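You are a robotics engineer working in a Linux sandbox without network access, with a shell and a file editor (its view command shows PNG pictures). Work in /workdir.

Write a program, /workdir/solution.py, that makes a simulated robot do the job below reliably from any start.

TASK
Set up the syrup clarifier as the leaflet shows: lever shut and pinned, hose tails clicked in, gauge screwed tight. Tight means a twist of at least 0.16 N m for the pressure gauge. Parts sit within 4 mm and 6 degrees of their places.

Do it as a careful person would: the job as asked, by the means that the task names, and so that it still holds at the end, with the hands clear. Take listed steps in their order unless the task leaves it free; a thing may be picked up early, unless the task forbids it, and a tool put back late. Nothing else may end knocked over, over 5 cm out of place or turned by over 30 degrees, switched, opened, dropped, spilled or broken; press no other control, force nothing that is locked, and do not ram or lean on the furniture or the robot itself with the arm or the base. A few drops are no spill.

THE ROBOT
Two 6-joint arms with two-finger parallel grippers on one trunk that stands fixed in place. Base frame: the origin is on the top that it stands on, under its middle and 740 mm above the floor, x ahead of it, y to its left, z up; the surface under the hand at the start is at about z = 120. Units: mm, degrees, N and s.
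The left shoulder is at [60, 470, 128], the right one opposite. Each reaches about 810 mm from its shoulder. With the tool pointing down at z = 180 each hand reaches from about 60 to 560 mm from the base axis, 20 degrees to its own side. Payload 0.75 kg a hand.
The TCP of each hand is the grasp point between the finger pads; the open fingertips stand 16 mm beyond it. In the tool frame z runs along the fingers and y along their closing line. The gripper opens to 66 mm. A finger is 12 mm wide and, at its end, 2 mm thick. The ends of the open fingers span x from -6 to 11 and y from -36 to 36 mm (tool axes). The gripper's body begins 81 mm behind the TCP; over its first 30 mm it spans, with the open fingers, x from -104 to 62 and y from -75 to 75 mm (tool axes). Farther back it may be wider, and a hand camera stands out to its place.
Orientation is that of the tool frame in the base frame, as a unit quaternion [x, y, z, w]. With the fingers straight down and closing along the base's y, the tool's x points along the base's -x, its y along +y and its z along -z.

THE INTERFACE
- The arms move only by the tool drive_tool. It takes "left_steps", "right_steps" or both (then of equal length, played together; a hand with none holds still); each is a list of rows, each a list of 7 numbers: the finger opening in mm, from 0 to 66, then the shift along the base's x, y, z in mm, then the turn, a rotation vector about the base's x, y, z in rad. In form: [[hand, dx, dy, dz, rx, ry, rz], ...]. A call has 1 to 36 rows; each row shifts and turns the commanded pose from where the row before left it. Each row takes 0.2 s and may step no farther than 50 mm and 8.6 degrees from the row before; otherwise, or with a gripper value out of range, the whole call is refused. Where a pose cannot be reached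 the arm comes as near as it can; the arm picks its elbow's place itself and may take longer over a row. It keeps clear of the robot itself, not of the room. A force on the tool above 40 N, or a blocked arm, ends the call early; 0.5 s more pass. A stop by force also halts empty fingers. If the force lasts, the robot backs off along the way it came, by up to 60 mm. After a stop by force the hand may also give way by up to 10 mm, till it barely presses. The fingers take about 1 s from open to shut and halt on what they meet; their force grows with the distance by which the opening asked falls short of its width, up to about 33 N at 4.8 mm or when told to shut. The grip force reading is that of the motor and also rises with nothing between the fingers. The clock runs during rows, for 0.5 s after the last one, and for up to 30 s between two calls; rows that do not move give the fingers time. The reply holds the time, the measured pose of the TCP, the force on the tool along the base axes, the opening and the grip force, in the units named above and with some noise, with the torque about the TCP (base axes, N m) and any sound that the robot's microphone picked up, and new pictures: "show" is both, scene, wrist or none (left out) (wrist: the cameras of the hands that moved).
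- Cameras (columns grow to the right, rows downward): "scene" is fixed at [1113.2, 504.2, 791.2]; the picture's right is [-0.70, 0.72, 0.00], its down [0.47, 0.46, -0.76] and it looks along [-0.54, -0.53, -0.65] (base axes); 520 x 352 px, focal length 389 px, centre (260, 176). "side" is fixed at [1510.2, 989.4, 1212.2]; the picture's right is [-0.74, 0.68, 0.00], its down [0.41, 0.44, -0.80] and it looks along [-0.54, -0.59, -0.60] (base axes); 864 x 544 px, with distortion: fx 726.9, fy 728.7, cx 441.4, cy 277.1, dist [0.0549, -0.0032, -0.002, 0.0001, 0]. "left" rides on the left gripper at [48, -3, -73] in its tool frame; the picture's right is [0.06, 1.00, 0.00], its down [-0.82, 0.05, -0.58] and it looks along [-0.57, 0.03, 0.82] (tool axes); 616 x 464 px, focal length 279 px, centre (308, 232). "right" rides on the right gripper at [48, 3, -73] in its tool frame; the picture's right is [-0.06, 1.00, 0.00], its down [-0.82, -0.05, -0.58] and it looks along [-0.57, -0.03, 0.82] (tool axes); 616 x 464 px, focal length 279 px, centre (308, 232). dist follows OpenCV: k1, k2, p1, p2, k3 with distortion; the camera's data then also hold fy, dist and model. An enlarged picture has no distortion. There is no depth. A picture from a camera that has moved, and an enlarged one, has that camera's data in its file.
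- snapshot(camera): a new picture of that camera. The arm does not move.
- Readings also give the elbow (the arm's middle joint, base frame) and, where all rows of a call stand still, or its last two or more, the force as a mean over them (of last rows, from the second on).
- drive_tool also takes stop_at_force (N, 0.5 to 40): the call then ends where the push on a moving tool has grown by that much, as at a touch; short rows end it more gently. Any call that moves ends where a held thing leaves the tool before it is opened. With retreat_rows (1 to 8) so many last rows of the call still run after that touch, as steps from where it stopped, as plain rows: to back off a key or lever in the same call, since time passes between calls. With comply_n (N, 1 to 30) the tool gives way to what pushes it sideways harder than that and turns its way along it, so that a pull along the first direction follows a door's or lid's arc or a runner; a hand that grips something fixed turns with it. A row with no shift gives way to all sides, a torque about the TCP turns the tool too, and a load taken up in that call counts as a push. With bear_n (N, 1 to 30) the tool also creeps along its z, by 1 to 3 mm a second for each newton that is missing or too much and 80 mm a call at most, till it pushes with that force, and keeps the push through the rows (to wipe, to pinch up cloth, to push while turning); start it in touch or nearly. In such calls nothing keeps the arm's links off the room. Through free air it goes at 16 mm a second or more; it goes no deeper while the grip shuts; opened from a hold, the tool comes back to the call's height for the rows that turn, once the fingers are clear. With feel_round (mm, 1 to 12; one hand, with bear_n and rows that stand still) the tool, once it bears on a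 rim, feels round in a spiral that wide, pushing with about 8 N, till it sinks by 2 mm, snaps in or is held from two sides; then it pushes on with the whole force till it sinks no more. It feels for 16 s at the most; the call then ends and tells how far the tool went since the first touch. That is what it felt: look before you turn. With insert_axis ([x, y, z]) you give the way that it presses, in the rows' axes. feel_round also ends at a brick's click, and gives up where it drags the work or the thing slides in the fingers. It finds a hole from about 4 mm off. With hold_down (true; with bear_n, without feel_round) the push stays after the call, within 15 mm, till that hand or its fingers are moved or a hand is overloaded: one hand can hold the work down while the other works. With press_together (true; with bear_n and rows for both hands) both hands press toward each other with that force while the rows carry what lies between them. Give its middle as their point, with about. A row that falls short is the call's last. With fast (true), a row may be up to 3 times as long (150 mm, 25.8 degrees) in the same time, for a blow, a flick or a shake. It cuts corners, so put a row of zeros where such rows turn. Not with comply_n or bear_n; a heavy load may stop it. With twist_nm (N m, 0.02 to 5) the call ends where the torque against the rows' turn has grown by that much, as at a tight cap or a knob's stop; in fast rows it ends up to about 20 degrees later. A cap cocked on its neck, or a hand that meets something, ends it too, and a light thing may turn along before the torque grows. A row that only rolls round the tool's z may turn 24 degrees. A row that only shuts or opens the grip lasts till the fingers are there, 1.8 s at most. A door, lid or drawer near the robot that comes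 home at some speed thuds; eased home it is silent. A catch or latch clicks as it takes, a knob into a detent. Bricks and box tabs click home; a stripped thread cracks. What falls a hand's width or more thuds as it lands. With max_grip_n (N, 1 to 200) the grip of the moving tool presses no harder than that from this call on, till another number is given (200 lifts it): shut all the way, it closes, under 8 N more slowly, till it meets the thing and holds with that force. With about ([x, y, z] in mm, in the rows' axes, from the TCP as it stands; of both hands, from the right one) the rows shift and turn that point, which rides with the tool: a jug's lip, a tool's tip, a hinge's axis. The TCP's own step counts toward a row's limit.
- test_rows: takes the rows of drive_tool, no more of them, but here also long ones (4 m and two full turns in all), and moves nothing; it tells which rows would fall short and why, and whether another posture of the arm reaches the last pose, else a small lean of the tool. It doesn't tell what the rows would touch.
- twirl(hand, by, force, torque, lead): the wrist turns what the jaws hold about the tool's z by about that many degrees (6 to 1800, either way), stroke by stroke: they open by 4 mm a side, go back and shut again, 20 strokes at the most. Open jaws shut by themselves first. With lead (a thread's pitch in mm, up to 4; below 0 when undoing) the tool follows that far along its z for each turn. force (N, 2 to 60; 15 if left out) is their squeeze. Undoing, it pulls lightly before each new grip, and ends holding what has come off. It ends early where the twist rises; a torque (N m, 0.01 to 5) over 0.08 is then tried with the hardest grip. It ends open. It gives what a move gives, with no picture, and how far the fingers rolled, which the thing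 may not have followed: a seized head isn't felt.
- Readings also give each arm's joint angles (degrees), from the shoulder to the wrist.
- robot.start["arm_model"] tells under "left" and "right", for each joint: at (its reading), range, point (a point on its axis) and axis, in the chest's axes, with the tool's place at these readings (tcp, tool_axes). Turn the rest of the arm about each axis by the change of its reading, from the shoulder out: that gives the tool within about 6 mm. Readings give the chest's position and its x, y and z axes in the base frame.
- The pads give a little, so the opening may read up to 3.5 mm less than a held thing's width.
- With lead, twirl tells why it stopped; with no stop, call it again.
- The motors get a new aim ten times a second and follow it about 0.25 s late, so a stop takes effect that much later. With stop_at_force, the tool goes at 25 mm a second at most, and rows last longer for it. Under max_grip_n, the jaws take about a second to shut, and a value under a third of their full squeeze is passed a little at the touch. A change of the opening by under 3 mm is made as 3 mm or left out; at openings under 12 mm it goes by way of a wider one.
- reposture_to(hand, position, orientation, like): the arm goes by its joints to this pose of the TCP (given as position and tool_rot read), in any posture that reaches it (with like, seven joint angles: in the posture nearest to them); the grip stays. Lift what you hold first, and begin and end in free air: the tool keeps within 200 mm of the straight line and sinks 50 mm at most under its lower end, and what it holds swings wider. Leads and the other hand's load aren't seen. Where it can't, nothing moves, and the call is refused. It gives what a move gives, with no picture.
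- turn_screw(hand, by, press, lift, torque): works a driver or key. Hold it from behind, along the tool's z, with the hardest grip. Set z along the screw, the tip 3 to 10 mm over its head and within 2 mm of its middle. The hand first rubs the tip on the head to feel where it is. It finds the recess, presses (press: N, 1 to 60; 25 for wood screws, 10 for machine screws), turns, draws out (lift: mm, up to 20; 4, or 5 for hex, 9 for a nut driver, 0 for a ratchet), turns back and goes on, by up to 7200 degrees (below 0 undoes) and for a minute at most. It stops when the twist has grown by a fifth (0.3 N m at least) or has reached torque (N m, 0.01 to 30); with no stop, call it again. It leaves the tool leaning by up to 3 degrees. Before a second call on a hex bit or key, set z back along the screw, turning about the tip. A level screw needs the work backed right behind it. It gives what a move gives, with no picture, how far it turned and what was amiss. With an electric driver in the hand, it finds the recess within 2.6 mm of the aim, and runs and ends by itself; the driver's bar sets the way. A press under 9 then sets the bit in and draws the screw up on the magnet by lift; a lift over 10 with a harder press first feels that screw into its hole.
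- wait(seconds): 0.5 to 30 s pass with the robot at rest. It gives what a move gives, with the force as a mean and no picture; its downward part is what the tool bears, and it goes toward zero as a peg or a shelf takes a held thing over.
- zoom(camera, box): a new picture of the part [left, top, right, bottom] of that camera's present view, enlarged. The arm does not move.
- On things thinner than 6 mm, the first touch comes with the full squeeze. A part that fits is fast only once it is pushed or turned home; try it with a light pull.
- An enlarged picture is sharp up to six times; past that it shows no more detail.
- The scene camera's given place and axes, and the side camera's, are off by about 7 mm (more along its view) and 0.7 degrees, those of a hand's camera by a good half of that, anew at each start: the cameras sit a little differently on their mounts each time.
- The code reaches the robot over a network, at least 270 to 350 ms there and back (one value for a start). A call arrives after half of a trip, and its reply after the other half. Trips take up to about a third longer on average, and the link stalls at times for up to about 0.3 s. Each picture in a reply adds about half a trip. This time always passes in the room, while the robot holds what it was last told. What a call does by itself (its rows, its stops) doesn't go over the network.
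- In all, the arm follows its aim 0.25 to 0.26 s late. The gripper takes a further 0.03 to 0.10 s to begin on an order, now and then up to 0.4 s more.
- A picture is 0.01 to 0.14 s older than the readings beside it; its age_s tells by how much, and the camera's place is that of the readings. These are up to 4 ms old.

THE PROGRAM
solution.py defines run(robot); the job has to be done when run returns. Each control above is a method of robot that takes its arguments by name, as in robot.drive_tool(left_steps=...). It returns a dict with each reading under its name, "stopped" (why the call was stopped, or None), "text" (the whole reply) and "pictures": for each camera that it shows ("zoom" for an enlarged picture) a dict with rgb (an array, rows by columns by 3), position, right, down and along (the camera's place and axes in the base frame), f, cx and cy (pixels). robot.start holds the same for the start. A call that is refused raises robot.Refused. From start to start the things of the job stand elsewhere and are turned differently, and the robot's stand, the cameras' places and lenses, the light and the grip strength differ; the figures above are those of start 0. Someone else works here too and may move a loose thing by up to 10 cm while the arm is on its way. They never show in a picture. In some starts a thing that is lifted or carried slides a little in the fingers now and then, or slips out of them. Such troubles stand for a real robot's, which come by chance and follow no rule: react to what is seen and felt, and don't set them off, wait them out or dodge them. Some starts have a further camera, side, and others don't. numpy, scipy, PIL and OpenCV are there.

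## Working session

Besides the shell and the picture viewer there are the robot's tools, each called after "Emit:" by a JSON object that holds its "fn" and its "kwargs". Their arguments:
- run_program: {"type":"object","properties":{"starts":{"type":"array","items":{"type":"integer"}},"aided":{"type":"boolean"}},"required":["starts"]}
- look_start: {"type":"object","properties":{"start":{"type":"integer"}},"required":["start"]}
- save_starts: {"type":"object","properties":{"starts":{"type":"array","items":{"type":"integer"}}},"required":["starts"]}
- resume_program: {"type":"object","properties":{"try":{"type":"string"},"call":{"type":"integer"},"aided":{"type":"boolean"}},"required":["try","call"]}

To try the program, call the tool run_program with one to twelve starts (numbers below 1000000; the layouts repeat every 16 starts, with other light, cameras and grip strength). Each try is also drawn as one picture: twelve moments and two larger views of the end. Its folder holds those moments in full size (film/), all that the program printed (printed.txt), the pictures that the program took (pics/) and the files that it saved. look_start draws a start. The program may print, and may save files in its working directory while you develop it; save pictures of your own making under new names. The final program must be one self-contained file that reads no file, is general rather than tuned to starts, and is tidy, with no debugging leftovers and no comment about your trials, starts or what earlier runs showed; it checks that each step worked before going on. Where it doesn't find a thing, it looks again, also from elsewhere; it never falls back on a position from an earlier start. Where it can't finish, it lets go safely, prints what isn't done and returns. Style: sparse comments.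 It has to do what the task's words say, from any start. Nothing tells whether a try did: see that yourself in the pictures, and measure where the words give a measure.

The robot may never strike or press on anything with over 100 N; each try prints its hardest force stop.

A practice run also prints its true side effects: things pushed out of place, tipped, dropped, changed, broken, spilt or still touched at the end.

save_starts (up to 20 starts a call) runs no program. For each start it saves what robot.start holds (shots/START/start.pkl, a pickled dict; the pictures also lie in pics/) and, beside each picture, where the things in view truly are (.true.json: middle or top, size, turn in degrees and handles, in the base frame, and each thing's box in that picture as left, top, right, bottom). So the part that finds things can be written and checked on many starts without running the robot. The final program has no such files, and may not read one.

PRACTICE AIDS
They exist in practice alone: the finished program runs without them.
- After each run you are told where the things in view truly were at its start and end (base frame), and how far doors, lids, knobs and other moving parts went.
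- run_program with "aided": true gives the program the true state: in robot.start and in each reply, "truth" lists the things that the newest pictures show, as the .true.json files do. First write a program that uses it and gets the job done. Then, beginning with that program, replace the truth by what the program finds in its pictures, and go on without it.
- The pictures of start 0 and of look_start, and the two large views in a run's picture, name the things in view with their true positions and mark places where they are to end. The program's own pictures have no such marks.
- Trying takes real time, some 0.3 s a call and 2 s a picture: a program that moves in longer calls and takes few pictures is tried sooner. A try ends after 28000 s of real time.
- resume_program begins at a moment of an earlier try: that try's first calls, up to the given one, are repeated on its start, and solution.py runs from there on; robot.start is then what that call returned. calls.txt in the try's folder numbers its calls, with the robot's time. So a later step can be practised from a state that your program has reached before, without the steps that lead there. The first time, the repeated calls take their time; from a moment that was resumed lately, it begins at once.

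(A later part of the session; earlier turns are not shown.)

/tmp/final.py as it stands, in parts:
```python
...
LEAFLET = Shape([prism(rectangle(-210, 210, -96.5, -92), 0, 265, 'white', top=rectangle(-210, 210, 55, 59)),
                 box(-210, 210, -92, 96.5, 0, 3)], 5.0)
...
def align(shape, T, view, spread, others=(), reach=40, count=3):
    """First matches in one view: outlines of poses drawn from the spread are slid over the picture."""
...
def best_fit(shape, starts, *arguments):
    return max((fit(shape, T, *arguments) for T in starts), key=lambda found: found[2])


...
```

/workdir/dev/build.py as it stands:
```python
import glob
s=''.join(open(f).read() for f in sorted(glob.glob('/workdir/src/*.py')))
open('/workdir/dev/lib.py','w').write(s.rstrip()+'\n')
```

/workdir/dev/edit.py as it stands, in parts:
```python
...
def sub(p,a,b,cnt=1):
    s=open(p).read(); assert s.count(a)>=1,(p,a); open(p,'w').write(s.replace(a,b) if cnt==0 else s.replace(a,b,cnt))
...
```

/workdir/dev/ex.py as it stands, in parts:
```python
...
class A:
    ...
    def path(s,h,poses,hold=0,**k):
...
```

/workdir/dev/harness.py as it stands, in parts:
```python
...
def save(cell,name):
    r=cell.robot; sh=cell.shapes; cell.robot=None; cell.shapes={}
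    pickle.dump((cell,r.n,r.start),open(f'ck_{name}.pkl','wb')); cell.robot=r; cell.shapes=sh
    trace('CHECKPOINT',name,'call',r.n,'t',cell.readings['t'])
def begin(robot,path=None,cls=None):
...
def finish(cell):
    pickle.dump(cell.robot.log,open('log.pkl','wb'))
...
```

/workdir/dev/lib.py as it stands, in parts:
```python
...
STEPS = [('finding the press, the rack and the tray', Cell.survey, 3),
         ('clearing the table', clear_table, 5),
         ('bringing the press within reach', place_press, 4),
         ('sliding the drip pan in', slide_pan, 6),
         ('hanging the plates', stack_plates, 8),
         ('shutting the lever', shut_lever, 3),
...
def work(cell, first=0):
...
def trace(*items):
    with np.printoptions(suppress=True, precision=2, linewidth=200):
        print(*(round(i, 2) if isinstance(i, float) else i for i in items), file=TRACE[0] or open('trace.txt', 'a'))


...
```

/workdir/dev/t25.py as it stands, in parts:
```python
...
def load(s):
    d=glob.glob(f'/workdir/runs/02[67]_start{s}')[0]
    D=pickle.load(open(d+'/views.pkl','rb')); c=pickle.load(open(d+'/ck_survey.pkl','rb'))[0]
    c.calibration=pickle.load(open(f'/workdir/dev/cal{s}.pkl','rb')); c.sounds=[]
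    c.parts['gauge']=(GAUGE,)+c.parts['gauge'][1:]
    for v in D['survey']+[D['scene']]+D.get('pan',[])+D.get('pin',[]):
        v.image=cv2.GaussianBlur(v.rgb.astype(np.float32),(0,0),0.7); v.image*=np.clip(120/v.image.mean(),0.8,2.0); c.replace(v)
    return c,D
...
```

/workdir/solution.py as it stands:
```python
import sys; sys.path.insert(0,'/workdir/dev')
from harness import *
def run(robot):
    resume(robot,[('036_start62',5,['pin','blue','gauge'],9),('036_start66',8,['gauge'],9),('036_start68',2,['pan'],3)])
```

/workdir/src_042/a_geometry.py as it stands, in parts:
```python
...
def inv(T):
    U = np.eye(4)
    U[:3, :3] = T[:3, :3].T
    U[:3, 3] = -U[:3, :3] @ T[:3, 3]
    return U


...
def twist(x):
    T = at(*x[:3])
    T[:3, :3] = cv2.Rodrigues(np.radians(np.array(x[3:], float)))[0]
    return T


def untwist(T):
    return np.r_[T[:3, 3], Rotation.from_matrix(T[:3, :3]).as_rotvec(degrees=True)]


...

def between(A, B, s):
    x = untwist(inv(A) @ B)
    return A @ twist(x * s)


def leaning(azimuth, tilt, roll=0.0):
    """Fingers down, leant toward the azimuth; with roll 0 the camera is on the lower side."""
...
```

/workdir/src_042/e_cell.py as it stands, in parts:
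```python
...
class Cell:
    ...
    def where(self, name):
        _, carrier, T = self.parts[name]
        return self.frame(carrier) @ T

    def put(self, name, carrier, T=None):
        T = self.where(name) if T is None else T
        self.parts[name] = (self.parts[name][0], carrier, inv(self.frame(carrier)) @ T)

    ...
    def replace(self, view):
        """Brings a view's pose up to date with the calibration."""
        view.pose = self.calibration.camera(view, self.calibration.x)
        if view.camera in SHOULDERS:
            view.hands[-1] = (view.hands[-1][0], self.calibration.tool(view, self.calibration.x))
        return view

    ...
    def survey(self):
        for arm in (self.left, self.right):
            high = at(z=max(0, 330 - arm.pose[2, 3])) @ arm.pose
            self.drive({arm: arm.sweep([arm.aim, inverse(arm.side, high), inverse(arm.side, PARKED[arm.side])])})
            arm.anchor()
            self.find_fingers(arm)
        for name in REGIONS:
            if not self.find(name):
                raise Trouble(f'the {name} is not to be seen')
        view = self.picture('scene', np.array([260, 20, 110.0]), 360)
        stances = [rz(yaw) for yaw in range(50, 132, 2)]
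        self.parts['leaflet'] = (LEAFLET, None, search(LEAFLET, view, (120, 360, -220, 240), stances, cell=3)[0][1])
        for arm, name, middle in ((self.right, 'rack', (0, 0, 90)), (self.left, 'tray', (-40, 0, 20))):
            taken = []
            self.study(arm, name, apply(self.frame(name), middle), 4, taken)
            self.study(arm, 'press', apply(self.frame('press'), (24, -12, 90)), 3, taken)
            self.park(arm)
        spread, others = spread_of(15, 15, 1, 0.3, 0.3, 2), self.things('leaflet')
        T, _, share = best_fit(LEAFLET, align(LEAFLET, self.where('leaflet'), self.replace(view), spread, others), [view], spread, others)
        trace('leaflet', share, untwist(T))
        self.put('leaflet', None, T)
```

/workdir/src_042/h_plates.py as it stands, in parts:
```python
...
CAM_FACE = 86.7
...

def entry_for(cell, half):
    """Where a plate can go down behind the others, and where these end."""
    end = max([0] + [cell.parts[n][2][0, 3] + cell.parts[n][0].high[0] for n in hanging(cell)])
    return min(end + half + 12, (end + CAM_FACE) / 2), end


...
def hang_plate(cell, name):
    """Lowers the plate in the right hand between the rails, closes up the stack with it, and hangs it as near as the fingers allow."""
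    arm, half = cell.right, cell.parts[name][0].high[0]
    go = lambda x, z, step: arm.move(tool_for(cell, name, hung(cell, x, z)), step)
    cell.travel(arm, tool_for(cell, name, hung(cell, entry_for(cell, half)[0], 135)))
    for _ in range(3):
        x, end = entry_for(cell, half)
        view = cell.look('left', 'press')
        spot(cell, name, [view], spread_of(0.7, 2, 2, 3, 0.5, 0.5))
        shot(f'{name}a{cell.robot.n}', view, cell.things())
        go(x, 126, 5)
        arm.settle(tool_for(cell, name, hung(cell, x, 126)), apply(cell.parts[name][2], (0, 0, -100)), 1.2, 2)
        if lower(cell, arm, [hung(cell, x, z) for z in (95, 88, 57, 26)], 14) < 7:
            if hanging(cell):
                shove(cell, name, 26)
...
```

```bash
cd /workdir; cp -r src src_042; python3 dev/final.py /tmp/final.py; cat > dev/lint.py <<'EOF'
import ast,sys,collections,builtins
src=open(sys.argv[1]).read(); t=ast.parse(src)
loads=collections.Counter(n.id for n in ast.walk(t) if isinstance(n,ast.Name) and isinstance(n.ctx,ast.Load))
attrs=collections.Counter(n.attr for n in ast.walk(t) if isinstance(n,ast.Attribute) and isinstance(n.ctx,ast.Load))
top=set()
for n in t.body:
    names=[]
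    if isinstance(n,(ast.FunctionDef,ast.ClassDef)): names=[n.name]
    elif isinstance(n,ast.Assign): names=[x.id for y in n.targets for x in ast.walk(y) if isinstance(x,ast.Name)]
    elif isinstance(n,(ast.Import,ast.ImportFrom)): names=[(a.asname or a.name) for a in n.names]
    for k in names:
        if k in top: print('twice',k)
        top.add(k)
        if not loads[k] and k!='run': print('unused top',k)
    if isinstance(n,ast.ClassDef):
        for m in n.body:
            if isinstance(m,ast.FunctionDef) and not attrs[m.name] and not m.name.startswith('__'): print('unused method',n.name,m.name)
for n in ast.walk(t):
    if isinstance(n,ast.Attribute) and isinstance(n.ctx,ast.Store) and not attrs[n.attr]: print('unused attr',n.attr,n.lineno)
funcs=[m for n in t.body for m in ([n] if isinstance(n,ast.FunctionDef) else n.body if isinstance(n,ast.ClassDef) else []) if isinstance(m,ast.FunctionDef)]
for f in funcs:
    L={n.id for n in ast.walk(f) if isinstance(n,ast.Name) and isinstance(n.ctx,ast.Load)}
    S={n.id for n in ast.walk(f) if isinstance(n,ast.Name) and isinstance(n.ctx,ast.Store)}|{a.arg for a in ast.walk(f) if isinstance(a,ast.arg)}|{n.name for n in ast.walk(f) if isinstance(n,(ast.FunctionDef,ast.ExceptHandler)) and n is not f and n.name}
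    for k in S-L-{'_','self'}: print('unused local',f.name,k)
    for k in L-S-top-set(dir(builtins)): print('UNDEFINED',f.name,k)
print('longest line',max(map(len,src.split('\n'))))
EOF
python3 dev/lint.py /tmp/final.py; sed -n 1,30p /tmp/final.py; grep -n "#" /tmp/final.py | grep -v "# ------" | cut -c1-170
```

```text
2224 lines
unused top between
unused local survey share
unused local slide_pan G
unused local hang_plate end
longest line 154
"""Sets up the syrup clarifier: pan, plate stack, lever, pin, hose tails and gauge."""
import contextlib
import itertools

import cv2
import numpy as np
from scipy.optimize import least_squares
from scipy.spatial.transform import Rotation

# ---------------------------------------------------------------- poses (mm, degrees)


def turn(axis, degrees):
    c, s = np.cos(np.radians(degrees)), np.sin(np.radians(degrees))
    i, j = (axis + 1) % 3, (axis + 2) % 3
    T = np.eye(4)
    T[i, i], T[i, j], T[j, i], T[j, j] = c, -s, s, c
    return T


def rx(degrees):
    return turn(0, degrees)


def ry(degrees):
    return turn(1, degrees)


def rz(degrees):
    return turn(2, degrees)
214:# The press: origin under the head's inner face, x from head to cam, y from front to back.
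235:# The plates: origin at the middle of the top edge, x across the thickness.
257:# The tray: origin under the middle of its block, y toward the gauge.
261:# Tails, gauge and pin: origin where they come to rest on their seat, z up their axis.
271:# The pan: origin under its middle, y toward its nose.
299:# The leaflet leans on a foot along x, its face toward -y.
757:        # Each part: its shape, what carries it (None for the table) and its pose there.
1115:    # An upright gauge hides its yellow stem under its dial.
1216:# Points of the press with the distance from a shoulder up to which the work there is easy, and a weight.
1223:# Where the press can be pinched: the point, the direction of the closing line and the thickness.
1822:# Twists on the gauge as the wrist reads them (N m), its own friction included.
1839:    # On a tail's stem the fingertips bear on its collar, so that they cannot slide as they press it home.
```

```bash
cd /workdir/dev; grep -n "entry_for\|between(" ../src/*.py | cut -c1-170; cat > e1.py <<'EOF'
from edit import *
sub('/workdir/src/a_geometry.py','''def between(A, B, s):
    x = untwist(inv(A) @ B)
    return A @ twist(x * s)


''','')
sub('/workdir/src/e_cell.py','''        T, _, share = best_fit(LEAFLET, align(LEAFLET, self.where('leaflet'), self.replace(view), spread, others), [view], spread, others)
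        trace('leaflet', share, untwist(T))
        self.put('leaflet', None, T)
''','''        starts = align(LEAFLET, self.where('leaflet'), self.replace(view), spread, others)
        self.put('leaflet', None, best_fit(LEAFLET, starts, [view], spread, others)[0])
''')
p='/workdir/src/h_plates.py'
sub(p,'"""Where a plate can go down behind the others, and where these end."""','"""Where a plate can go down behind the others."""')
sub(p,'(end + CAM_FACE) / 2), end','(end + CAM_FACE) / 2)')
sub(p,'entry_for(cell, half)[0]','entry_for(cell, half)',0)
sub(p,'x, end = entry_for','x = entry_for')
EOF
python3 e1.py; cd ..; python3 dev/build.py; python3 dev/final.py; python3 dev/lint.py solution.py; grep -n "entry_for" solution.py; python3 -c "import solution"; tail -45 solution.py
```

```text
../src/a_geometry.py:84:def between(A, B, s):
../src/h_plates.py:38:def entry_for(cell, half):
../src/h_plates.py:60:    cell.travel(arm, tool_for(cell, name, hung(cell, entry_for(cell, half)[0], 135)))
../src/h_plates.py:62:        x, end = entry_for(cell, half)
../src/h_plates.py:91:    name, x = names[-1 if kind == 'pad' else 0], entry_for(cell, half)[0]
2219 lines
unused local slide_pan G
longest line 154
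1618:def entry_for(cell, half):
1639:    cell.travel(arm, tool_for(cell, name, hung(cell, entry_for(cell, half), 135)))
1641:        x = entry_for(cell, half)
1668:    name, x = names[-1 if kind == 'pad' else 0], entry_for(cell, half)
                elif cell.room(arm, arm.pose, cell.obstacles(arm), arm.width) < 15:
                    let_go(cell, arm, min(66, arm.width + 10))
                cell.park(arm)
                break
        if arm.load:
            let_go(cell, arm, min(66, arm.width + 10), 'lost')


STEPS = [('finding the press, the rack and the tray', Cell.survey, 3),
         ('clearing the table', clear_table, 5),
         ('bringing the press within reach', place_press, 4),
         ('sliding the drip pan in', slide_pan, 6),
         ('hanging the plates', stack_plates, 8),
         ('shutting the lever', shut_lever, 3),
         ('pinning the lever', fit_pin, 6),
         ('clicking the red tail in', lambda cell: fit_tail(cell, 'red'), 6),
         ('clicking the blue tail in', lambda cell: fit_tail(cell, 'blue'), 6),
         ('setting the gauge in', fit_gauge, 6),
         ('screwing the gauge tight', tighten_gauge, 3)]


def attempt(cell, what, step, tries):
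    for again in range(tries):
        try:
            for name in REGIONS if again and step is not Cell.survey else ():
                with contextlib.suppress(Trouble):
                    cell.relocate(name)
            step(cell)
            return True
        except Exception as trouble:
            print(f'While {what}: {trouble}.')
            withdraw(cell)
    return False


def work(cell):
    for i, (what, step, tries) in enumerate(STEPS):
        if not attempt(cell, what, step, tries):
            print('Not done:', '; '.join(what for what, _, _ in STEPS[i:]))
            return
    withdraw(cell)


def run(robot):
    work(Cell(robot))
```

Emit:
{"fn": "run_program", "kwargs": {"starts": [80,81,82,83,84,85,86,87,88,89,90,91]}}

```text
start 80: the program ran to its end; ended at 1769 s after 910 calls; force stops 0; side effects: none; picture: runs/043_start80/film.png
truly, at the start (base frame, mm): syrup clarifier middle [540.0, 5.0, 71.0], turned 90.0 degrees; filter pad middle [560.0, -176.0, 80.0], turned 90.0 degrees; hollow frame middle [560.0, -344.0, 80.0], turned 90.0 degrees; filter pad middle [560.0, -210.0, 80.0], turned 90.0 degrees; ribbed plate middle [560.0, -377.0, 80.0], turned 90.0 degrees; filter pad middle [560.0, -243.0, 80.0], turned 90.0 degrees; hollow frame middle [560.0, -310.0, 80.0], turned 90.0 degrees; filter pad middle [560.0, -277.0, 80.0], turned 90.0 degrees; end plate middle [560.0, -411.0, 80.0], turned 90.0 degrees; drip pan middle [501.0, 220.0, 31.0], turned 44.0 degrees; lock pin middle [622.0, 363.0, 19.0], turned -98.0 degrees; hose tail middle [602.0, 332.0, 53.0], turned 75.0 degrees; hose tail middle [553.0, 345.0, 53.0], turned 75.0 degrees; pressure gauge middle [495.0, 361.0, 65.0], turned 75.0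 degrees; lamp battery middle [320.0, -720.0, 141.0], turned 94.0 degrees; lamp battery middle [320.0, -800.0, 141.0], turned 97.0 degrees
truly, at the end (base frame, mm): syrup clarifier middle [473.0, 3.0, 71.0], turned 107.0 degrees; filter pad middle [452.0, 31.0, 91.0], turned 107.0 degrees; hollow frame middle [456.0, 20.0, 91.0], turned 107.0 degrees; filter pad middle [457.0, 10.0, 91.0], turned 107.0 degrees; ribbed plate middle [460.0, 4.0, 91.0], turned 107.0 degrees; filter pad middle [463.0, -3.0, 91.0], turned 107.0 degrees; hollow frame middle [466.0, -12.0, 91.0], turned 107.0 degrees; filter pad middle [468.0, -22.0, 91.0], turned 107.0 degrees; end plate middle [448.0, 39.0, 91.0], turned 106.0 degrees; drip pan middle [479.0, 17.0, 26.0], turned 105.0 degrees; lock pin middle [472.0, 86.0, 136.0], turned 4.0 degrees; hose tail middle [522.0, -25.0, 154.0], turned 112.0 degrees; hose tail middle [426.0, -55.0, 154.0], turned 109.0 degrees; pressure gauge middle [489.0, -90.0, 163.0], turned -54.0 degrees; lamp battery middle [320.0, -720.0, 141.0], turned 94.0 degrees; lamp battery middle [320.0, -800.0, 141.0], turned 97.0 degrees
truly, parts that move: cam lever turns from 0 (shut) to 120 (open) degrees: 0 at the start, 0 to 120 on the way, 119.5 at the end

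start 81: the program ran to its end; ended at 1798 s after 884 calls; force stops 0; side effects: none; picture: runs/043_start81/film.png
truly, at the start (base frame, mm): syrup clarifier middle [536.0, 46.0, 71.0], turned 168.0 degrees; filter pad middle [536.0, -158.0, 80.0], turned 86.0 degrees; hollow frame middle [525.0, -325.0, 80.0], turned 86.0 degrees; filter pad middle [534.0, -191.0, 80.0], turned 86.0 degrees; ribbed plate middle [523.0, -359.0, 80.0], turned 86.0 degrees; filter pad middle [532.0, -225.0, 80.0], turned 86.0 degrees; hollow frame middle [527.0, -292.0, 80.0], turned 86.0 degrees; filter pad middle [530.0, -258.0, 80.0], turned 86.0 degrees; end plate middle [521.0, -392.0, 80.0], turned 86.0 degrees; drip pan middle [537.0, 241.0, 31.0], turned -79.0 degrees; lock pin middle [682.0, 353.0, 12.0], turned 33.0 degrees; hose tail middle [596.0, 349.0, 53.0], turned 92.0 degrees; hose tail middle [546.0, 347.0, 53.0], turned 92.0 degrees; pressure gauge middle [486.0, 345.0, 65.0], turned 92.0 degrees; lamp battery middle [320.0, -720.0, 141.0], turned 94.0 degrees; lamp battery middle [320.0, -800.0, 141.0], turned 97.0 degrees
truly, at the end (base frame, mm): syrup clarifier middle [426.0, 4.0, 71.0], turned 110.0 degrees; filter pad middle [404.0, 31.0, 91.0], turned 109.0 degrees; hollow frame middle [406.0, 21.0, 91.0], turned 110.0 degrees; filter pad middle [409.0, 11.0, 91.0], turned 110.0 degrees; ribbed plate middle [411.0, 4.0, 91.0], turned 110.0 degrees; filter pad middle [413.0, -2.0, 91.0], turned 110.0 degrees; hollow frame middle [419.0, -11.0, 91.0], turned 110.0 degrees; filter pad middle [420.0, -21.0, 91.0], turned 110.0 degrees; end plate middle [399.0, 40.0, 91.0], turned 109.0 degrees; drip pan middle [430.0, 17.0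, 26.0], turned 110.0 degrees; lock pin middle [420.0, 88.0, 136.0], turned 93.0 degrees; hose tail middle [475.0, -22.0, 154.0], turned 114.0 degrees; hose tail middle [381.0, -55.0, 154.0], turned 138.0 degrees; pressure gauge middle [445.0, -87.0, 163.0], turned 108.0 degrees; lamp battery middle [320.0, -720.0, 141.0], turned 94.0 degrees; kitchen scale tare button middle [115.0, -694.0, 139.0], slid to -0.0 (shut 0.0, open 2.0)
truly, parts that move: kitchen scale tare button slides from 0 (shut) to 2 (open) mm: -0 at the start, -0 to -0 on the way, -0 at the end; cam lever turns from 0 (shut) to 120 (open) degrees: 0 at the start, 0 to 120 on the way, 119.9 at the end

start 82: the program ran to its end; ended at 1847 s after 901 calls; force stops 0; side effects: none; picture: runs/043_start82/film.png
truly, at the start (base frame, mm): syrup clarifier middle [497.0, 32.0, 71.0], turned -19.0 degrees; filter pad middle [464.0, -169.0, 80.0], turned 98.0 degrees; hollow frame middle [487.0, -335.0, 80.0], turned 98.0 degrees; filter pad middle [468.0, -203.0, 80.0], turned 98.0 degrees; ribbed plate middle [492.0, -368.0, 80.0], turned 98.0 degrees; filter pad middle [473.0, -236.0, 80.0], turned 98.0 degrees; hollow frame middle [482.0, -302.0, 80.0], turned 98.0 degrees; filter pad middle [478.0, -269.0, 80.0], turned 98.0 degrees; end plate middle [496.0, -402.0, 80.0], turned 98.0 degrees; drip pan middle [459.0, 250.0, 31.0], turned -81.0 degrees; lock pin middle [591.0, 286.0, 14.0], turned 81.0 degrees; hose tail middle [519.0, 331.0, 53.0], turned 86.0 degrees; hose tail middle [469.0, 334.0, 53.0], turned 86.0 degrees; pressure gauge middle [409.0, 339.0, 65.0], turned 86.0 degrees; clarifier leaflet middle [225.0, -56.0, 133.0], turned 93.0 degrees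; clarifier plate rack middle [480.0, -287.0, 48.0], turned 98.0 degrees
truly, at the end (base frame, mm): syrup clarifier middle [442.0, 6.0, 71.0], turned 108.0 degrees; filter pad middle [418.0, 32.0, 91.0], turned 108.0 degrees; hollow frame middle [424.0, 23.0, 91.0], turned 108.0 degrees; filter pad middle [425.0, 13.0, 91.0], turned 108.0 degrees; ribbed plate middle [427.0, 6.0, 91.0], turned 108.0 degrees; filter pad middle [430.0, 0.0, 91.0], turned 108.0 degrees; hollow frame middle [432.0, -10.0, 91.0], turned 108.0 degrees; filter pad middle [436.0, -19.0, 91.0], turned 108.0 degrees; end plate middle [415.0, 41.0, 91.0], turned 107.0 degrees; drip pan middle [446.0, 18.0, 26.0], turned 108.0 degrees; lock pin middle [438.0, 89.0, 136.0], turned 67.0 degrees; hose tail middle [490.0, -21.0, 154.0], turned 145.0 degrees; hose tail middle [395.0, -53.0, 154.0], turned -57.0 degrees; pressure gauge middle [459.0, -87.0, 163.0], turned 111.0 degrees; lamp battery middle [270.0, -720.0, 141.0], turned 94.0 degrees; clarifier plate rack middle [479.0, -287.0, 48.0], turned 98.0 degrees
truly, parts that move: cam lever turns from 0 (shut) to 120 (open) degrees: 0 at the start, 0 to 120 on the way, 119.7 at the end

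start 83: the program ran to its end; ended at 1900 s after 949 calls; force stops 0; side effects: none; picture: runs/043_start83/film.png
truly, at the start (base frame, mm): syrup clarifier middle [540.0, -102.0, 71.0], turned 85.0 degrees; filter pad middle [560.0, -277.0, 80.0], turned 90.0 degrees; hollow frame middle [560.0, -444.0, 80.0], turned 90.0 degrees; filter pad middle [560.0, -310.0, 80.0], turned 90.0 degrees; ribbed plate middle [560.0, -478.0, 80.0], turned 90.0 degrees; filter pad middle [560.0, -344.0, 80.0], turned 90.0 degrees; hollow frame middle [560.0, -411.0, 80.0], turned 90.0 degrees; filter pad middle [560.0, -377.0, 80.0], turned 90.0 degrees; end plate middle [560.0, -511.0, 80.0], turned 90.0 degrees; drip pan middle [650.0, 107.0, 31.0], turned 69.0 degrees; lock pin middle [525.0, 139.0, 19.0], turned 118.0 degrees; hose tail middle [582.0, 248.0, 53.0], turned 85.0 degrees; hose tail middle [532.0, 253.0, 53.0], turned 85.0 degrees; pressure gauge middle [473.0, 258.0, 65.0], turned 85.0 degrees; lamp battery middle [320.0, -820.0, 141.0], turned 94.0 degrees; lamp battery middle [320.0, -900.0, 141.0], turned 97.0 degrees
truly, at the end (base frame, mm): syrup clarifier middle [432.0, -39.0, 71.0], turned 72.0 degrees; filter pad middle [430.0, -4.0, 91.0], turned 71.0 degrees; hollow frame middle [426.0, -14.0, 91.0], turned 72.0 degrees; filter pad middle [422.0, -24.0, 91.0], turned 72.0 degrees; ribbed plate middle [420.0, -30.0, 91.0], turned 72.0 degrees; filter pad middle [420.0, -38.0, 91.0], turned 72.0 degrees; hollow frame middle [416.0, -47.0, 91.0], turned 72.0 degrees; filter pad middle [412.0, -56.0, 91.0], turned 72.0 degrees; end plate middle [431.0, 5.0, 91.0], turned 71.0 degrees; drip pan middle [444.0, -31.0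, 26.0], turned 71.0 degrees; lock pin middle [477.0, 29.0, 136.0], turned -41.0 degrees; hose tail middle [455.0, -90.0, 154.0], turned 71.0 degrees; hose tail middle [359.0, -60.0, 154.0], turned 77.0 degrees; pressure gauge middle [391.0, -124.0, 163.0], turned 105.0 degrees; clarifier plate rack middle [559.0, -395.0, 48.0], turned 90.0 degrees; lamp battery middle [320.0, -820.0, 141.0], turned 94.0 degrees
truly, parts that move: cam lever turns from 0 (shut) to 120 (open) degrees: 0 at the start, 0 to 120 on the way, 119 at the end
While clicking the red tail in: the red tail has not clicked in.

start 84: the program ran to its end; ended at 2661 s after 1014 calls; force stops 0; side effects: none; picture: runs/043_start84/film.png
truly, at the start (base frame, mm): syrup clarifier middle [513.0, -52.0, 71.0], turned 94.0 degrees; filter pad middle [539.0, -233.0, 80.0], turned 96.0 degrees; hollow frame middle [556.0, -399.0, 80.0], turned 96.0 degrees; filter pad middle [542.0, -266.0, 80.0], turned 96.0 degrees; ribbed plate middle [559.0, -433.0, 80.0], turned 96.0 degrees; filter pad middle [546.0, -299.0, 80.0], turned 96.0 degrees; hollow frame middle [553.0, -366.0, 80.0], turned 96.0 degrees; filter pad middle [549.0, -333.0, 80.0], turned 96.0 degrees; end plate middle [563.0, -466.0, 80.0], turned 96.0 degrees; drip pan middle [506.0, 162.0, 31.0], turned -123.0 degrees; lock pin middle [637.0, 345.0, 21.0], turned -139.0 degrees; hose tail middle [595.0, 295.0, 53.0], turned 90.0 degrees; hose tail middle [545.0, 295.0, 53.0], turned 90.0 degrees; pressure gauge middle [485.0, 295.0, 65.0], turned 90.0 degrees; lamp battery middle [320.0, -770.0, 141.0], turned 94.0 degrees; lamp battery middle [320.0, -850.0, 141.0], turned 97.0 degrees
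truly, at the end (base frame, mm): syrup clarifier middle [470.0, -11.0, 71.0], turned 108.0 degrees; filter pad middle [448.0, 17.0, 91.0], turned 107.0 degrees; hollow frame middle [452.0, 6.0, 91.0], turned 108.0 degrees; filter pad middle [453.0, -4.0, 91.0], turned 108.0 degrees; ribbed plate middle [455.0, -11.0, 91.0], turned 108.0 degrees; filter pad middle [458.0, -17.0, 91.0], turned 108.0 degrees; hollow frame middle [461.0, -26.0, 91.0], turned 108.0 degrees; filter pad middle [464.0, -36.0, 91.0], turned 108.0 degrees; end plate middle [444.0, 25.0, 91.0], turned 107.0 degrees; drip pan middle [475.0, 3.0, 26.0], turned 106.0 degrees; lock pin middle [637.0, 345.0, 21.0], turned -139.0 degrees; hose tail middle [595.0, 295.0, 53.0], turned 90.0 degrees; hose tail middle [545.0, 295.0, 53.0], turned 93.0 degrees; pressure gauge middle [481.0, 397.0, 16.0], turned -157.0 degrees; lamp battery middle [320.0, -770.0, 141.0], turned 94.0 degrees; clarifier plate rack middle [549.0, -351.0, 48.0], turned 95.0 degrees
truly, parts that move: cam lever turns from 0 (shut) to 120 (open) degrees: 0 at the start, 0 to 120 on the way, 119.9 at the end
While pinning the lever: the pin has been moved.
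While pinning the lever: the fingers missed the pin.
While pinning the lever: the pin is not to be found.
While pinning the lever: the pin is not where it should be.
While pinning the lever: the pin is not to be found.
While pinning the lever: the pin is not where it should be.
Not done: pinning the lever; clicking the red tail in; clicking the blue tail in; setting the gauge in; screwing the gauge tight

start 85: the program ran to its end; ended at 1655 s after 868 calls; force stops 0; side effects: none; picture: runs/043_start85/film.png
truly, at the start (base frame, mm): syrup clarifier middle [468.0, 4.0, 71.0], turned 89.0 degrees; filter pad middle [504.0, -180.0, 80.0], turned 87.0 degrees; hollow frame middle [495.0, -348.0, 80.0], turned 87.0 degrees; filter pad middle [502.0, -214.0, 80.0], turned 87.0 degrees; ribbed plate middle [493.0, -381.0, 80.0], turned 87.0 degrees; filter pad middle [500.0, -247.0, 80.0], turned 87.0 degrees; hollow frame middle [497.0, -314.0, 80.0], turned 87.0 degrees; filter pad middle [499.0, -281.0, 80.0], turned 87.0 degrees; end plate middle [491.0, -414.0, 80.0], turned 87.0 degrees; drip pan middle [559.0, 229.0, 30.0], turned 73.0 degrees; lock pin middle [386.0, 269.0, 19.0], turned 163.0 degrees; hose tail middle [481.0, 374.0, 53.0], turned 88.0 degrees; hose tail middle [431.0, 376.0, 53.0], turned 88.0 degrees; pressure gauge middle [371.0, 379.0, 65.0], turned 88.0 degrees; lamp battery middle [270.0, -720.0, 141.0], turned 94.0 degrees; lamp battery middle [270.0, -800.0, 141.0], turned 97.0 degrees
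truly, at the end (base frame, mm): syrup clarifier middle [427.0, 10.0, 71.0], turned 109.0 degrees; filter pad middle [406.0, 37.0, 91.0], turned 109.0 degrees; hollow frame middle [407.0, 26.0, 91.0], turned 109.0 degrees; filter pad middle [410.0, 17.0, 91.0], turned 109.0 degrees; ribbed plate middle [412.0, 10.0, 91.0], turned 109.0 degrees; filter pad middle [415.0, 4.0, 91.0], turned 109.0 degrees; hollow frame middle [419.0, -5.0, 91.0], turned 109.0 degrees; filter pad middle [421.0, -15.0, 91.0], turned 109.0 degrees; end plate middle [400.0, 46.0, 91.0], turned 108.0 degrees; drip pan middle [431.0, 24.0, 26.0], turned 109.0 degrees; lock pin middle [425.0, 93.0, 136.0], turned 9.0 degrees; hose tail middle [476.0, -17.0, 154.0], turned -69.0 degrees; hose tail middle [381.0, -49.0, 154.0], turned -46.0 degrees; pressure gauge middle [445.0, -82.0, 163.0], turned 124.0 degrees; lamp battery middle [270.0, -720.0, 141.0], turned 94.0 degrees; clarifier fittings board middle [443.0, 326.0, 21.0], turned 88.0 degrees
truly, parts that move: cam lever turns from 0 (shut) to 120 (open) degrees: 0 at the start, 0 to 120 on the way, 120 at the end

start 86: the program ran to its end; ended at 2044 s after 956 calls; force stops 0; side effects: none; picture: runs/043_start86/film.png
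truly, at the start (base frame, mm): syrup clarifier middle [455.0, 23.0, 71.0], turned 68.0 degrees; filter pad middle [496.0, -181.0, 80.0], turned 91.0 degrees; hollow frame middle [498.0, -349.0, 80.0], turned 91.0 degrees; filter pad middle [496.0, -215.0, 80.0], turned 91.0 degrees; ribbed plate middle [499.0, -382.0, 80.0], turned 91.0 degrees; filter pad middle [497.0, -248.0, 80.0], turned 91.0 degrees; hollow frame middle [498.0, -315.0, 80.0], turned 91.0 degrees; filter pad middle [497.0, -282.0, 80.0], turned 91.0 degrees; end plate middle [499.0, -416.0, 80.0], turned 91.0 degrees; drip pan middle [451.0, 277.0, 31.0], turned -89.0 degrees; lock pin middle [545.0, 190.0, 21.0], turned -4.0 degrees; hose tail middle [545.0, 345.0, 53.0], turned 90.0 degrees; hose tail middle [495.0, 345.0, 53.0], turned 90.0 degrees; pressure gauge middle [435.0, 345.0, 65.0], turned 90.0 degrees; cam lever middle [475.0, 123.0, 103.0], turned to 0.0 degrees (shut 0.0, open 120.0); clarifier leaflet middle [192.0, 3.0, 133.0], turned 83.0 degrees
truly, at the end (base frame, mm): syrup clarifier middle [429.0, 7.0, 71.0], turned 108.0 degrees; filter pad middle [408.0, 35.0, 91.0], turned 107.0 degrees; hollow frame middle [410.0, 24.0, 91.0], turned 108.0 degrees; filter pad middle [412.0, 14.0, 91.0], turned 108.0 degrees; ribbed plate middle [416.0, 8.0, 91.0], turned 108.0 degrees; filter pad middle [417.0, 1.0, 91.0], turned 108.0 degrees; hollow frame middle [422.0, -8.0, 91.0], turned 108.0 degrees; filter pad middle [425.0, -18.0, 91.0], turned 108.0 degrees; end plate middle [403.0, 43.0, 91.0], turned 107.0 degrees; drip pan middle [434.0, 19.0, 26.0], turned 108.0 degrees; lock pin middle [427.0, 91.0, 136.0], turned -90.0 degrees; hose tail middle [478.0, -21.0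, 154.0], turned 88.0 degrees; hose tail middle [382.0, -51.0, 154.0], turned -59.0 degrees; pressure gauge middle [446.0, -85.0, 163.0], turned 110.0 degrees; lamp battery middle [270.0, -720.0, 141.0], turned 94.0 degrees; clarifier plate rack middle [496.0, -300.0, 48.0], turned 90.0 degrees
truly, parts that move: cam lever turns from 0 (shut) to 120 (open) degrees: 0 at the start, 0 to 120 on the way, 119.8 at the end
While bringing the press within reach: the pin is not to be found.

start 87: the program ran to its end; ended at 1683 s after 844 calls; force stops 0; side effects: none; picture: runs/043_start87/film.png
truly, at the start (base frame, mm): syrup clarifier middle [517.0, -41.0, 71.0], turned 87.0 degrees; filter pad middle [557.0, -231.0, 80.0], turned 86.0 degrees; hollow frame middle [544.0, -398.0, 80.0], turned 86.0 degrees; filter pad middle [555.0, -265.0, 80.0], turned 86.0 degrees; ribbed plate middle [542.0, -432.0, 80.0], turned 86.0 degrees; filter pad middle [552.0, -298.0, 80.0], turned 86.0 degrees; hollow frame middle [547.0, -365.0, 80.0], turned 86.0 degrees; filter pad middle [549.0, -332.0, 80.0], turned 86.0 degrees; end plate middle [539.0, -465.0, 80.0], turned 86.0 degrees; drip pan middle [539.0, 157.0, 29.0], turned -88.0 degrees; lock pin middle [468.0, 376.0, 8.0], turned -82.0 degrees; hose tail middle [541.0, 312.0, 53.0], turned 92.0 degrees; hose tail middle [491.0, 310.0, 53.0], turned 92.0 degrees; pressure gauge middle [432.0, 308.0, 65.0], turned 92.0 degrees; lamp battery middle [320.0, -770.0, 141.0], turned 94.0 degrees; lamp battery middle [320.0, -850.0, 141.0], turned 97.0 degrees
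truly, at the end (base frame, mm): syrup clarifier middle [499.0, -7.0, 71.0], turned 113.0 degrees; filter pad middle [476.0, 18.0, 91.0], turned 113.0 degrees; hollow frame middle [481.0, 9.0, 91.0], turned 113.0 degrees; filter pad middle [485.0, 0.0, 91.0], turned 113.0 degrees; ribbed plate middle [485.0, -8.0, 91.0], turned 113.0 degrees; filter pad middle [490.0, -13.0, 91.0], turned 113.0 degrees; hollow frame middle [493.0, -23.0, 91.0], turned 113.0 degrees; filter pad middle [495.0, -33.0, 91.0], turned 113.0 degrees; end plate middle [470.0, 27.0, 91.0], turned 112.0 degrees; drip pan middle [503.0, 6.0, 26.0], turned 113.0 degrees; lock pin middle [490.0, 74.0, 136.0], turned -145.0 degrees; hose tail middle [550.0, -30.0, 154.0], turned 132.0 degrees; hose tail middle [458.0, -69.0, 154.0], turned -34.0 degrees; pressure gauge middle [525.0, -97.0, 163.0], turned 130.0 degrees; lamp battery middle [320.0, -770.0, 141.0], turned 94.0 degrees; clarifier plate rack middle [547.0, -350.0, 48.0], turned 85.0 degrees
truly, parts that move: cam lever turns from 0 (shut) to 120 (open) degrees: 0 at the start, 0 to 120 on the way, 120 at the end

start 88: the program ran to its end; ended at 2943 s after 1063 calls; force stops 0; side effects: none; picture: runs/043_start88/film.png
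truly, at the start (base frame, mm): syrup clarifier middle [491.0, -40.0, 71.0], turned -93.0 degrees; filter pad middle [537.0, -231.0, 80.0], turned 97.0 degrees; hollow frame middle [558.0, -398.0, 80.0], turned 97.0 degrees; filter pad middle [541.0, -265.0, 80.0], turned 97.0 degrees; ribbed plate middle [563.0, -431.0, 80.0], turned 97.0 degrees; filter pad middle [546.0, -298.0, 80.0], turned 97.0 degrees; hollow frame middle [554.0, -364.0, 80.0], turned 97.0 degrees; filter pad middle [550.0, -331.0, 80.0], turned 97.0 degrees; end plate middle [567.0, -464.0, 80.0], turned 97.0 degrees; drip pan middle [638.0, 140.0, 29.0], turned -93.0 degrees; lock pin middle [672.0, 348.0, 21.0], turned -37.0 degrees; hose tail middle [595.0, 295.0, 53.0], turned 90.0 degrees; hose tail middle [545.0, 295.0, 53.0], turned 90.0 degrees; pressure gauge middle [485.0, 295.0, 65.0], turned 90.0 degrees; lamp battery middle [320.0, -770.0, 141.0], turned 94.0 degrees; lamp battery middle [320.0, -850.0, 141.0], turned 97.0 degrees
truly, at the end (base frame, mm): syrup clarifier middle [438.0, -9.0, 71.0], turned 109.0 degrees; filter pad middle [417.0, 18.0, 91.0], turned 109.0 degrees; hollow frame middle [420.0, 8.0, 91.0], turned 109.0 degrees; filter pad middle [421.0, -2.0, 91.0], turned 109.0 degrees; ribbed plate middle [424.0, -8.0, 91.0], turned 109.0 degrees; filter pad middle [427.0, -15.0, 91.0], turned 109.0 degrees; hollow frame middle [431.0, -24.0, 91.0], turned 109.0 degrees; filter pad middle [433.0, -34.0, 91.0], turned 109.0 degrees; end plate middle [411.0, 27.0, 91.0], turned 108.0 degrees; drip pan middle [445.0, 8.0, 26.0], turned 113.0 degrees; lock pin middle [672.0, 348.0, 21.0], turned -37.0 degrees; hose tail middle [595.0, 295.0, 53.0], turned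 90.0 degrees; hose tail middle [545.0, 295.0, 53.0], turned 90.0 degrees; pressure gauge middle [485.0, 301.0, 65.0], turned 91.0 degrees; lamp battery middle [320.0, -770.0, 141.0], turned 94.0 degrees; clarifier plate rack middle [551.0, -349.0, 48.0], turned 97.0 degrees
truly, parts that move: cam lever turns from 0 (shut) to 120 (open) degrees: 0 at the start, 0 to 120 on the way, 120 at the end
While bringing the press within reach: the pin is not to be found.
While pinning the lever: the pin is not to be found.
While pinning the lever: the left hand finds no grip on the pin.
While pinning the lever: the left hand finds no grip on the pin.
While pinning the lever: the fingers missed the pin.
While pinning the lever: the pin has been moved.
While pinning the lever: the pin is not where it should be.
Not done: pinning the lever; clicking the red tail in; clicking the blue tail in; setting the gauge in; screwing the gauge tight

start 89: the program ran to its end; ended at 1850 s after 922 calls; force stops 0; side effects: none; picture: runs/043_start89/film.png
truly, at the start (base frame, mm): syrup clarifier middle [534.0, -22.0, 71.0], turned -3.0 degrees; filter pad middle [535.0, -172.0, 80.0], turned 90.0 degrees; hollow frame middle [536.0, -340.0, 80.0], turned 90.0 degrees; filter pad middle [535.0, -206.0, 80.0], turned 90.0 degrees; ribbed plate middle [536.0, -373.0, 80.0], turned 90.0 degrees; filter pad middle [535.0, -239.0, 80.0], turned 90.0 degrees; hollow frame middle [536.0, -306.0, 80.0], turned 90.0 degrees; filter pad middle [536.0, -273.0, 80.0], turned 90.0 degrees; end plate middle [536.0, -407.0, 80.0], turned 90.0 degrees; drip pan middle [501.0, 198.0, 31.0], turned -123.0 degrees; lock pin middle [646.0, 310.0, 21.0], turned -103.0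 degrees; hose tail middle [568.0, 343.0, 53.0], turned 90.0 degrees; hose tail middle [518.0, 343.0, 53.0], turned 90.0 degrees; pressure gauge middle [458.0, 343.0, 65.0], turned 90.0 degrees; lamp battery middle [320.0, -720.0, 141.0], turned 94.0 degrees; kitchen scale tare button middle [115.0, -694.0, 139.0], slid to -0.0 (shut 0.0, open 2.0)
truly, at the end (base frame, mm): syrup clarifier middle [474.0, 11.0, 71.0], turned 107.0 degrees; filter pad middle [451.0, 38.0, 91.0], turned 107.0 degrees; hollow frame middle [456.0, 29.0, 91.0], turned 107.0 degrees; filter pad middle [460.0, 20.0, 91.0], turned 107.0 degrees; ribbed plate middle [460.0, 12.0, 91.0], turned 107.0 degrees; filter pad middle [462.0, 6.0, 91.0], turned 107.0 degrees; hollow frame middle [467.0, -3.0, 91.0], turned 107.0 degrees; filter pad middle [469.0, -13.0, 91.0], turned 107.0 degrees; end plate middle [448.0, 48.0, 91.0], turned 106.0 degrees; drip pan middle [479.0, 24.0, 26.0], turned 108.0 degrees; lock pin middle [472.0, 95.0, 136.0], turned -97.0 degrees; hose tail middle [522.0, -16.0, 154.0], turned 134.0 degrees; hose tail middle [427.0, -46.0, 154.0], turned 128.0 degrees; pressure gauge middle [490.0, -81.0, 163.0], turned 128.0 degrees; lamp battery middle [320.0, -720.0, 141.0], turned 94.0 degrees; kitchen scale tare button middle [115.0, -694.0, 139.0], slid to -0.0 (shut 0.0, open 2.0)
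truly, parts that move: kitchen scale tare button slides from 0 (shut) to 2 (open) mm: -0 at the start, -0 to -0 on the way, -0 at the end; cam lever turns from 0 (shut) to 120 (open) degrees: 0 at the start, 0 to 120 on the way, 119.6 at the end
While clicking the blue tail in: the fingers missed the blue.

start 90: the program ran to its end; ended at 1917 s after 965 calls; force stops 0; side effects: none; picture: runs/043_start90/film.png
truly, at the start (base frame, mm): syrup clarifier middle [528.0, 4.0, 71.0], turned 166.0 degrees; filter pad middle [512.0, -220.0, 80.0], turned 93.0 degrees; hollow frame middle [521.0, -388.0, 80.0], turned 93.0 degrees; filter pad middle [514.0, -254.0, 80.0], turned 93.0 degrees; ribbed plate middle [523.0, -421.0, 80.0], turned 93.0 degrees; filter pad middle [515.0, -287.0, 80.0], turned 93.0 degrees; hollow frame middle [519.0, -354.0, 80.0], turned 93.0 degrees; filter pad middle [517.0, -321.0, 80.0], turned 93.0 degrees; end plate middle [525.0, -454.0, 80.0], turned 93.0 degrees; drip pan middle [545.0, 211.0, 31.0], turned 79.0 degrees; lock pin middle [516.0, 358.0, 19.0], turned 27.0 degrees; hose tail middle [596.0, 297.0, 53.0], turned 79.0 degrees; hose tail middle [547.0, 307.0, 53.0], turned 79.0 degrees; pressure gauge middle [488.0, 319.0, 65.0], turned 79.0 degrees; lamp battery middle [320.0, -770.0, 141.0], turned 94.0 degrees; lamp battery middle [320.0, -850.0, 141.0], turned 97.0 degrees
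truly, at the end (base frame, mm): syrup clarifier middle [455.0, -1.0, 71.0], turned 110.0 degrees; filter pad middle [433.0, 27.0, 91.0], turned 109.0 degrees; hollow frame middle [437.0, 17.0, 91.0], turned 109.0 degrees; filter pad middle [438.0, 6.0, 91.0], turned 109.0 degrees; ribbed plate middle [440.0, 0.0, 91.0], turned 109.0 degrees; filter pad middle [443.0, -7.0, 91.0], turned 109.0 degrees; hollow frame middle [448.0, -16.0, 91.0], turned 110.0 degrees; filter pad middle [449.0, -26.0, 91.0], turned 110.0 degrees; end plate middle [428.0, 35.0, 91.0], turned 108.0 degrees; drip pan middle [459.0, 13.0, 26.0], turned 109.0 degrees; lock pin middle [451.0, 82.0, 136.0], turned 29.0 degrees; hose tail middle [504.0, -27.0, 154.0], turned 99.0 degrees; hose tail middle [410.0, -60.0, 154.0], turned 118.0 degrees; pressure gauge middle [474.0, -92.0, 163.0], turned 111.0 degrees; lamp battery middle [320.0, -770.0, 141.0], turned 94.0 degrees; clarifier plate rack middle [516.0, -339.0, 48.0], turned 93.0 degrees
truly, parts that move: cam lever turns from 0 (shut) to 120 (open) degrees: 0 at the start, 0 to 120 on the way, 119.9 at the end
While bringing the press within reach: the fingers missed the pin.

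start 91: the program ran to its end; ended at 1747 s after 812 calls; force stops 0; side effects: none; picture: runs/043_start91/film.png
truly, at the start (base frame, mm): syrup clarifier middle [518.0, -18.0, 71.0], turned -172.0 degrees; filter pad middle [545.0, -187.0, 80.0], turned 86.0 degrees; hollow frame middle [532.0, -354.0, 80.0], turned 86.0 degrees; filter pad middle [543.0, -221.0, 80.0], turned 86.0 degrees; ribbed plate middle [530.0, -388.0, 80.0], turned 86.0 degrees; filter pad middle [540.0, -254.0, 80.0], turned 86.0 degrees; hollow frame middle [535.0, -321.0, 80.0], turned 86.0 degrees; filter pad middle [538.0, -288.0, 80.0], turned 86.0 degrees; end plate middle [527.0, -421.0, 80.0], turned 86.0 degrees; drip pan middle [607.0, 174.0, 29.0], turned 91.0 degrees; lock pin middle [445.0, 342.0, 21.0], turned -86.0 degrees; hose tail middle [592.0, 331.0, 53.0], turned 86.0 degrees; hose tail middle [543.0, 334.0, 53.0], turned 86.0 degrees; pressure gauge middle [483.0, 339.0, 65.0], turned 86.0 degrees; lamp battery middle [320.0, -770.0, 141.0], turned 94.0 degrees; lamp battery middle [320.0, -850.0, 141.0], turned 97.0 degrees
truly, at the end (base frame, mm): syrup clarifier middle [479.0, 15.0, 71.0], turned 111.0 degrees; filter pad middle [457.0, 42.0, 91.0], turned 110.0 degrees; hollow frame middle [460.0, 31.0, 91.0], turned 111.0 degrees; filter pad middle [464.0, 22.0, 91.0], turned 111.0 degrees; ribbed plate middle [464.0, 15.0, 91.0], turned 111.0 degrees; filter pad middle [468.0, 9.0, 91.0], turned 111.0 degrees; hollow frame middle [472.0, -1.0, 91.0], turned 111.0 degrees; filter pad middle [474.0, -10.0, 91.0], turned 111.0 degrees; end plate middle [451.0, 50.0, 91.0], turned 110.0 degrees; drip pan middle [484.0, 29.0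, 26.0], turned 109.0 degrees; lock pin middle [472.0, 97.0, 136.0], turned -144.0 degrees; hose tail middle [529.0, -10.0, 154.0], turned 120.0 degrees; hose tail middle [553.0, 333.0, 58.0], turned 115.0 degrees; pressure gauge middle [484.0, 340.0, 65.0], turned 84.0 degrees; lamp battery middle [320.0, -770.0, 141.0], turned 94.0 degrees; kitchen scale tare button middle [115.0, -744.0, 139.0], slid to -0.0 (shut 0.0, open 2.0)
truly, parts that move: kitchen scale tare button slides from 0 (shut) to 2 (open) mm: -0 at the start, -0 to -0 on the way, -0 at the end; cam lever turns from 0 (shut) to 120 (open) degrees: 0 at the start, 0 to 120 on the way, 119.9 at the end
While clicking the red tail in: the fingers missed the red.
While clicking the blue tail in: the blue is not where it should be.
While clicking the blue tail in: the blue is not to be found.
While clicking the blue tail in: the blue is not to be found.
While clicking the blue tail in: the blue is not to be found.
While clicking the blue tail in: the blue is not to be found.
While clicking the blue tail in: the blue is not to be found.
Not done: clicking the blue tail in; setting the gauge in; screwing the gauge tight
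```

```bash
cd /workdir; cp solution.py final_043.py; cp -r src src_043
ls runs/043_start84 | head; head -5 runs/043_start84/calls.txt; ls runs/043_start84/pics | wc -l; ls runs/043_start84/pics | head -8; sed -n 1,200p runs/043_start84/calls.txt | awk '{printf "%s:%s ", $1, substr($NF,1,4)}' | cut -c1-1800
```

```text
calls.txt
film
film.png
pics
printed.txt
solution.py
1 4.5 s drive_tool
2 5.6 s reposture_to
3 5.9 s snapshot
4 10.1 s drive_tool
5 11.2 s reposture_to
620
000_left.json
000_left.png
000_right.json
000_right.png
000_scene.json
000_scene.png
000_side.json
000_side.png
1:driv 2:repo 3:snap 4:driv 5:repo 6:snap 7:zoom 8:zoom 9:zoom 10:zoom 11:driv 12:snap 13:driv 14:snap 15:driv 16:snap 17:driv 18:snap 19:driv 20:driv 21:snap 22:driv 23:snap 24:driv 25:driv 26:snap 27:driv 28:driv 29:snap 30:driv 31:snap 32:driv 33:driv 34:snap 35:driv 36:driv 37:snap 38:driv 39:driv 40:snap 41:driv 42:snap 43:driv 44:driv 45:snap 46:driv 47:zoom 48:driv 49:snap 50:driv 51:snap 52:driv 53:zoom 54:driv 55:zoom 56:driv 57:zoom 58:driv 59:snap 60:driv 61:snap 62:driv 63:zoom 64:driv 65:zoom 66:driv 67:zoom 68:driv 69:zoom 70:driv 71:zoom 72:driv 73:snap 74:driv 75:snap 76:driv 77:zoom 78:driv 79:zoom 80:driv 81:zoom 82:driv 83:zoom 84:driv 85:zoom 86:driv 87:zoom 88:driv 89:zoom 90:driv 91:snap 92:driv 93:snap 94:driv 95:zoom 96:driv 97:zoom 98:driv 99:zoom 100:driv 101:zoom 102:driv 103:snap 104:driv 105:driv 106:driv 107:driv 108:driv 109:driv 110:driv 111:driv 112:snap 113:driv 114:snap 115:driv 116:driv 117:driv 118:driv 119:driv 120:driv 121:driv 122:driv 123:driv 124:repo 125:driv 126:driv 127:driv 128:driv 129:driv 130:driv 131:driv 132:driv 133:driv 134:driv 135:driv 136:driv 137:driv 138:driv 139:driv 140:zoom 141:driv 142:zoom 143:driv 144:zoom 145:driv 146:driv 147:snap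 148:driv 149:driv 150:driv 151:driv 152:driv 153:driv 154:driv 155:snap 156:driv 157:snap 158:driv 159:driv 160:driv 161:snap 162:driv 163:snap 164:driv 165:driv 166:driv 167:snap 168:driv 169:driv 170:driv 171:driv 172:driv 173:driv 174:snap 175:driv 176:driv 177:driv 178:driv 179:driv 180:driv 181:driv 182:snap 183:driv 184:driv 185:driv 186:driv 187:driv 188:driv 189:driv 190:snap 191:driv 192:driv 193:snap 194:driv 195:driv 196:driv 197:driv 198:driv 199:driv 200:driv 
```

```bash
cd /workdir; cat > solution.py <<'EOF'
import sys; sys.path.insert(0,'/workdir/dev')
from harness import *
def run(robot):
    c=begin(robot); del lib.STEPS[2:]
    try: work(c)
    finally: finish(c)
EOF
python3 dev/build.py; cat > dev/pinpics.py <<'EOF'
import sys,glob,os,json,numpy as np,cv2
from PIL import Image
run,x,y,z,a,b=sys.argv[1],*map(float,sys.argv[2:5]),int(sys.argv[5]),int(sys.argv[6])
d='/workdir/runs/'+run
files=[f for f in sorted(glob.glob(d+'/pics/*.png'),key=lambda f:int(os.path.basename(f).split('_')[0])) if '/000_' not in f]
ns=[int(l.split()[0]) for l in open(d+'/calls.txt') if l.split()[-1] in('snapshot','zoom')]
out=[]
for n,f in zip(ns,files):
    if a<=n<=b:
        j=json.load(open(f[:-4]+'.json')); im=np.array(Image.open(f).convert('RGB'))
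        X=np.array([j['right'],j['down'],j['along']])@(np.array([x,y,z])-j['position']); u=X[:2]/X[2]*j['f']+(j['cx'],j['cy'])
        cv2.circle(im,tuple(int(v) for v in u),int(40*j['f']/X[2]),(255,0,255),1); cv2.putText(im,str(n),(5,30),0,1,(255,255,0),2)
        out.append(cv2.resize(im,(400,300)))
c=4
while len(out)%c: out.append(out[0]*0)
Image.fromarray(np.vstack([np.hstack(out[i:i+c]) for i in range(0,len(out),c)])).save('/workdir/pics/a.png')
EOF
python3 dev/pinpics.py 043_start84 637 345 21 57 93
```

```text
Traceback (most recent call last):
  File "/workdir/dev/pinpics.py", line 12, in <module>
    cv2.circle(im,tuple(int(v) for v in u),int(40*j['f']/X[2]),(255,0,255),1); cv2.putText(im,str(n),(5,30),0,1,(255,255,0),2)
    ~~~~~~~~~~^^^^^^^^^^^^^^^^^^^^^^^^^^^^^^^^^^^^^^^^^^^^^^^^^^^^^^^^^^^^^^^
cv2.error: OpenCV(4.12.0) /io/opencv/modules/imgproc/src/drawing.cpp:1912: error: (-215:Assertion failed) radius >= 0 && thickness <= MAX_THICKNESS && 0 <= shift && shift <= XY_SHIFT in function 'circle'
```

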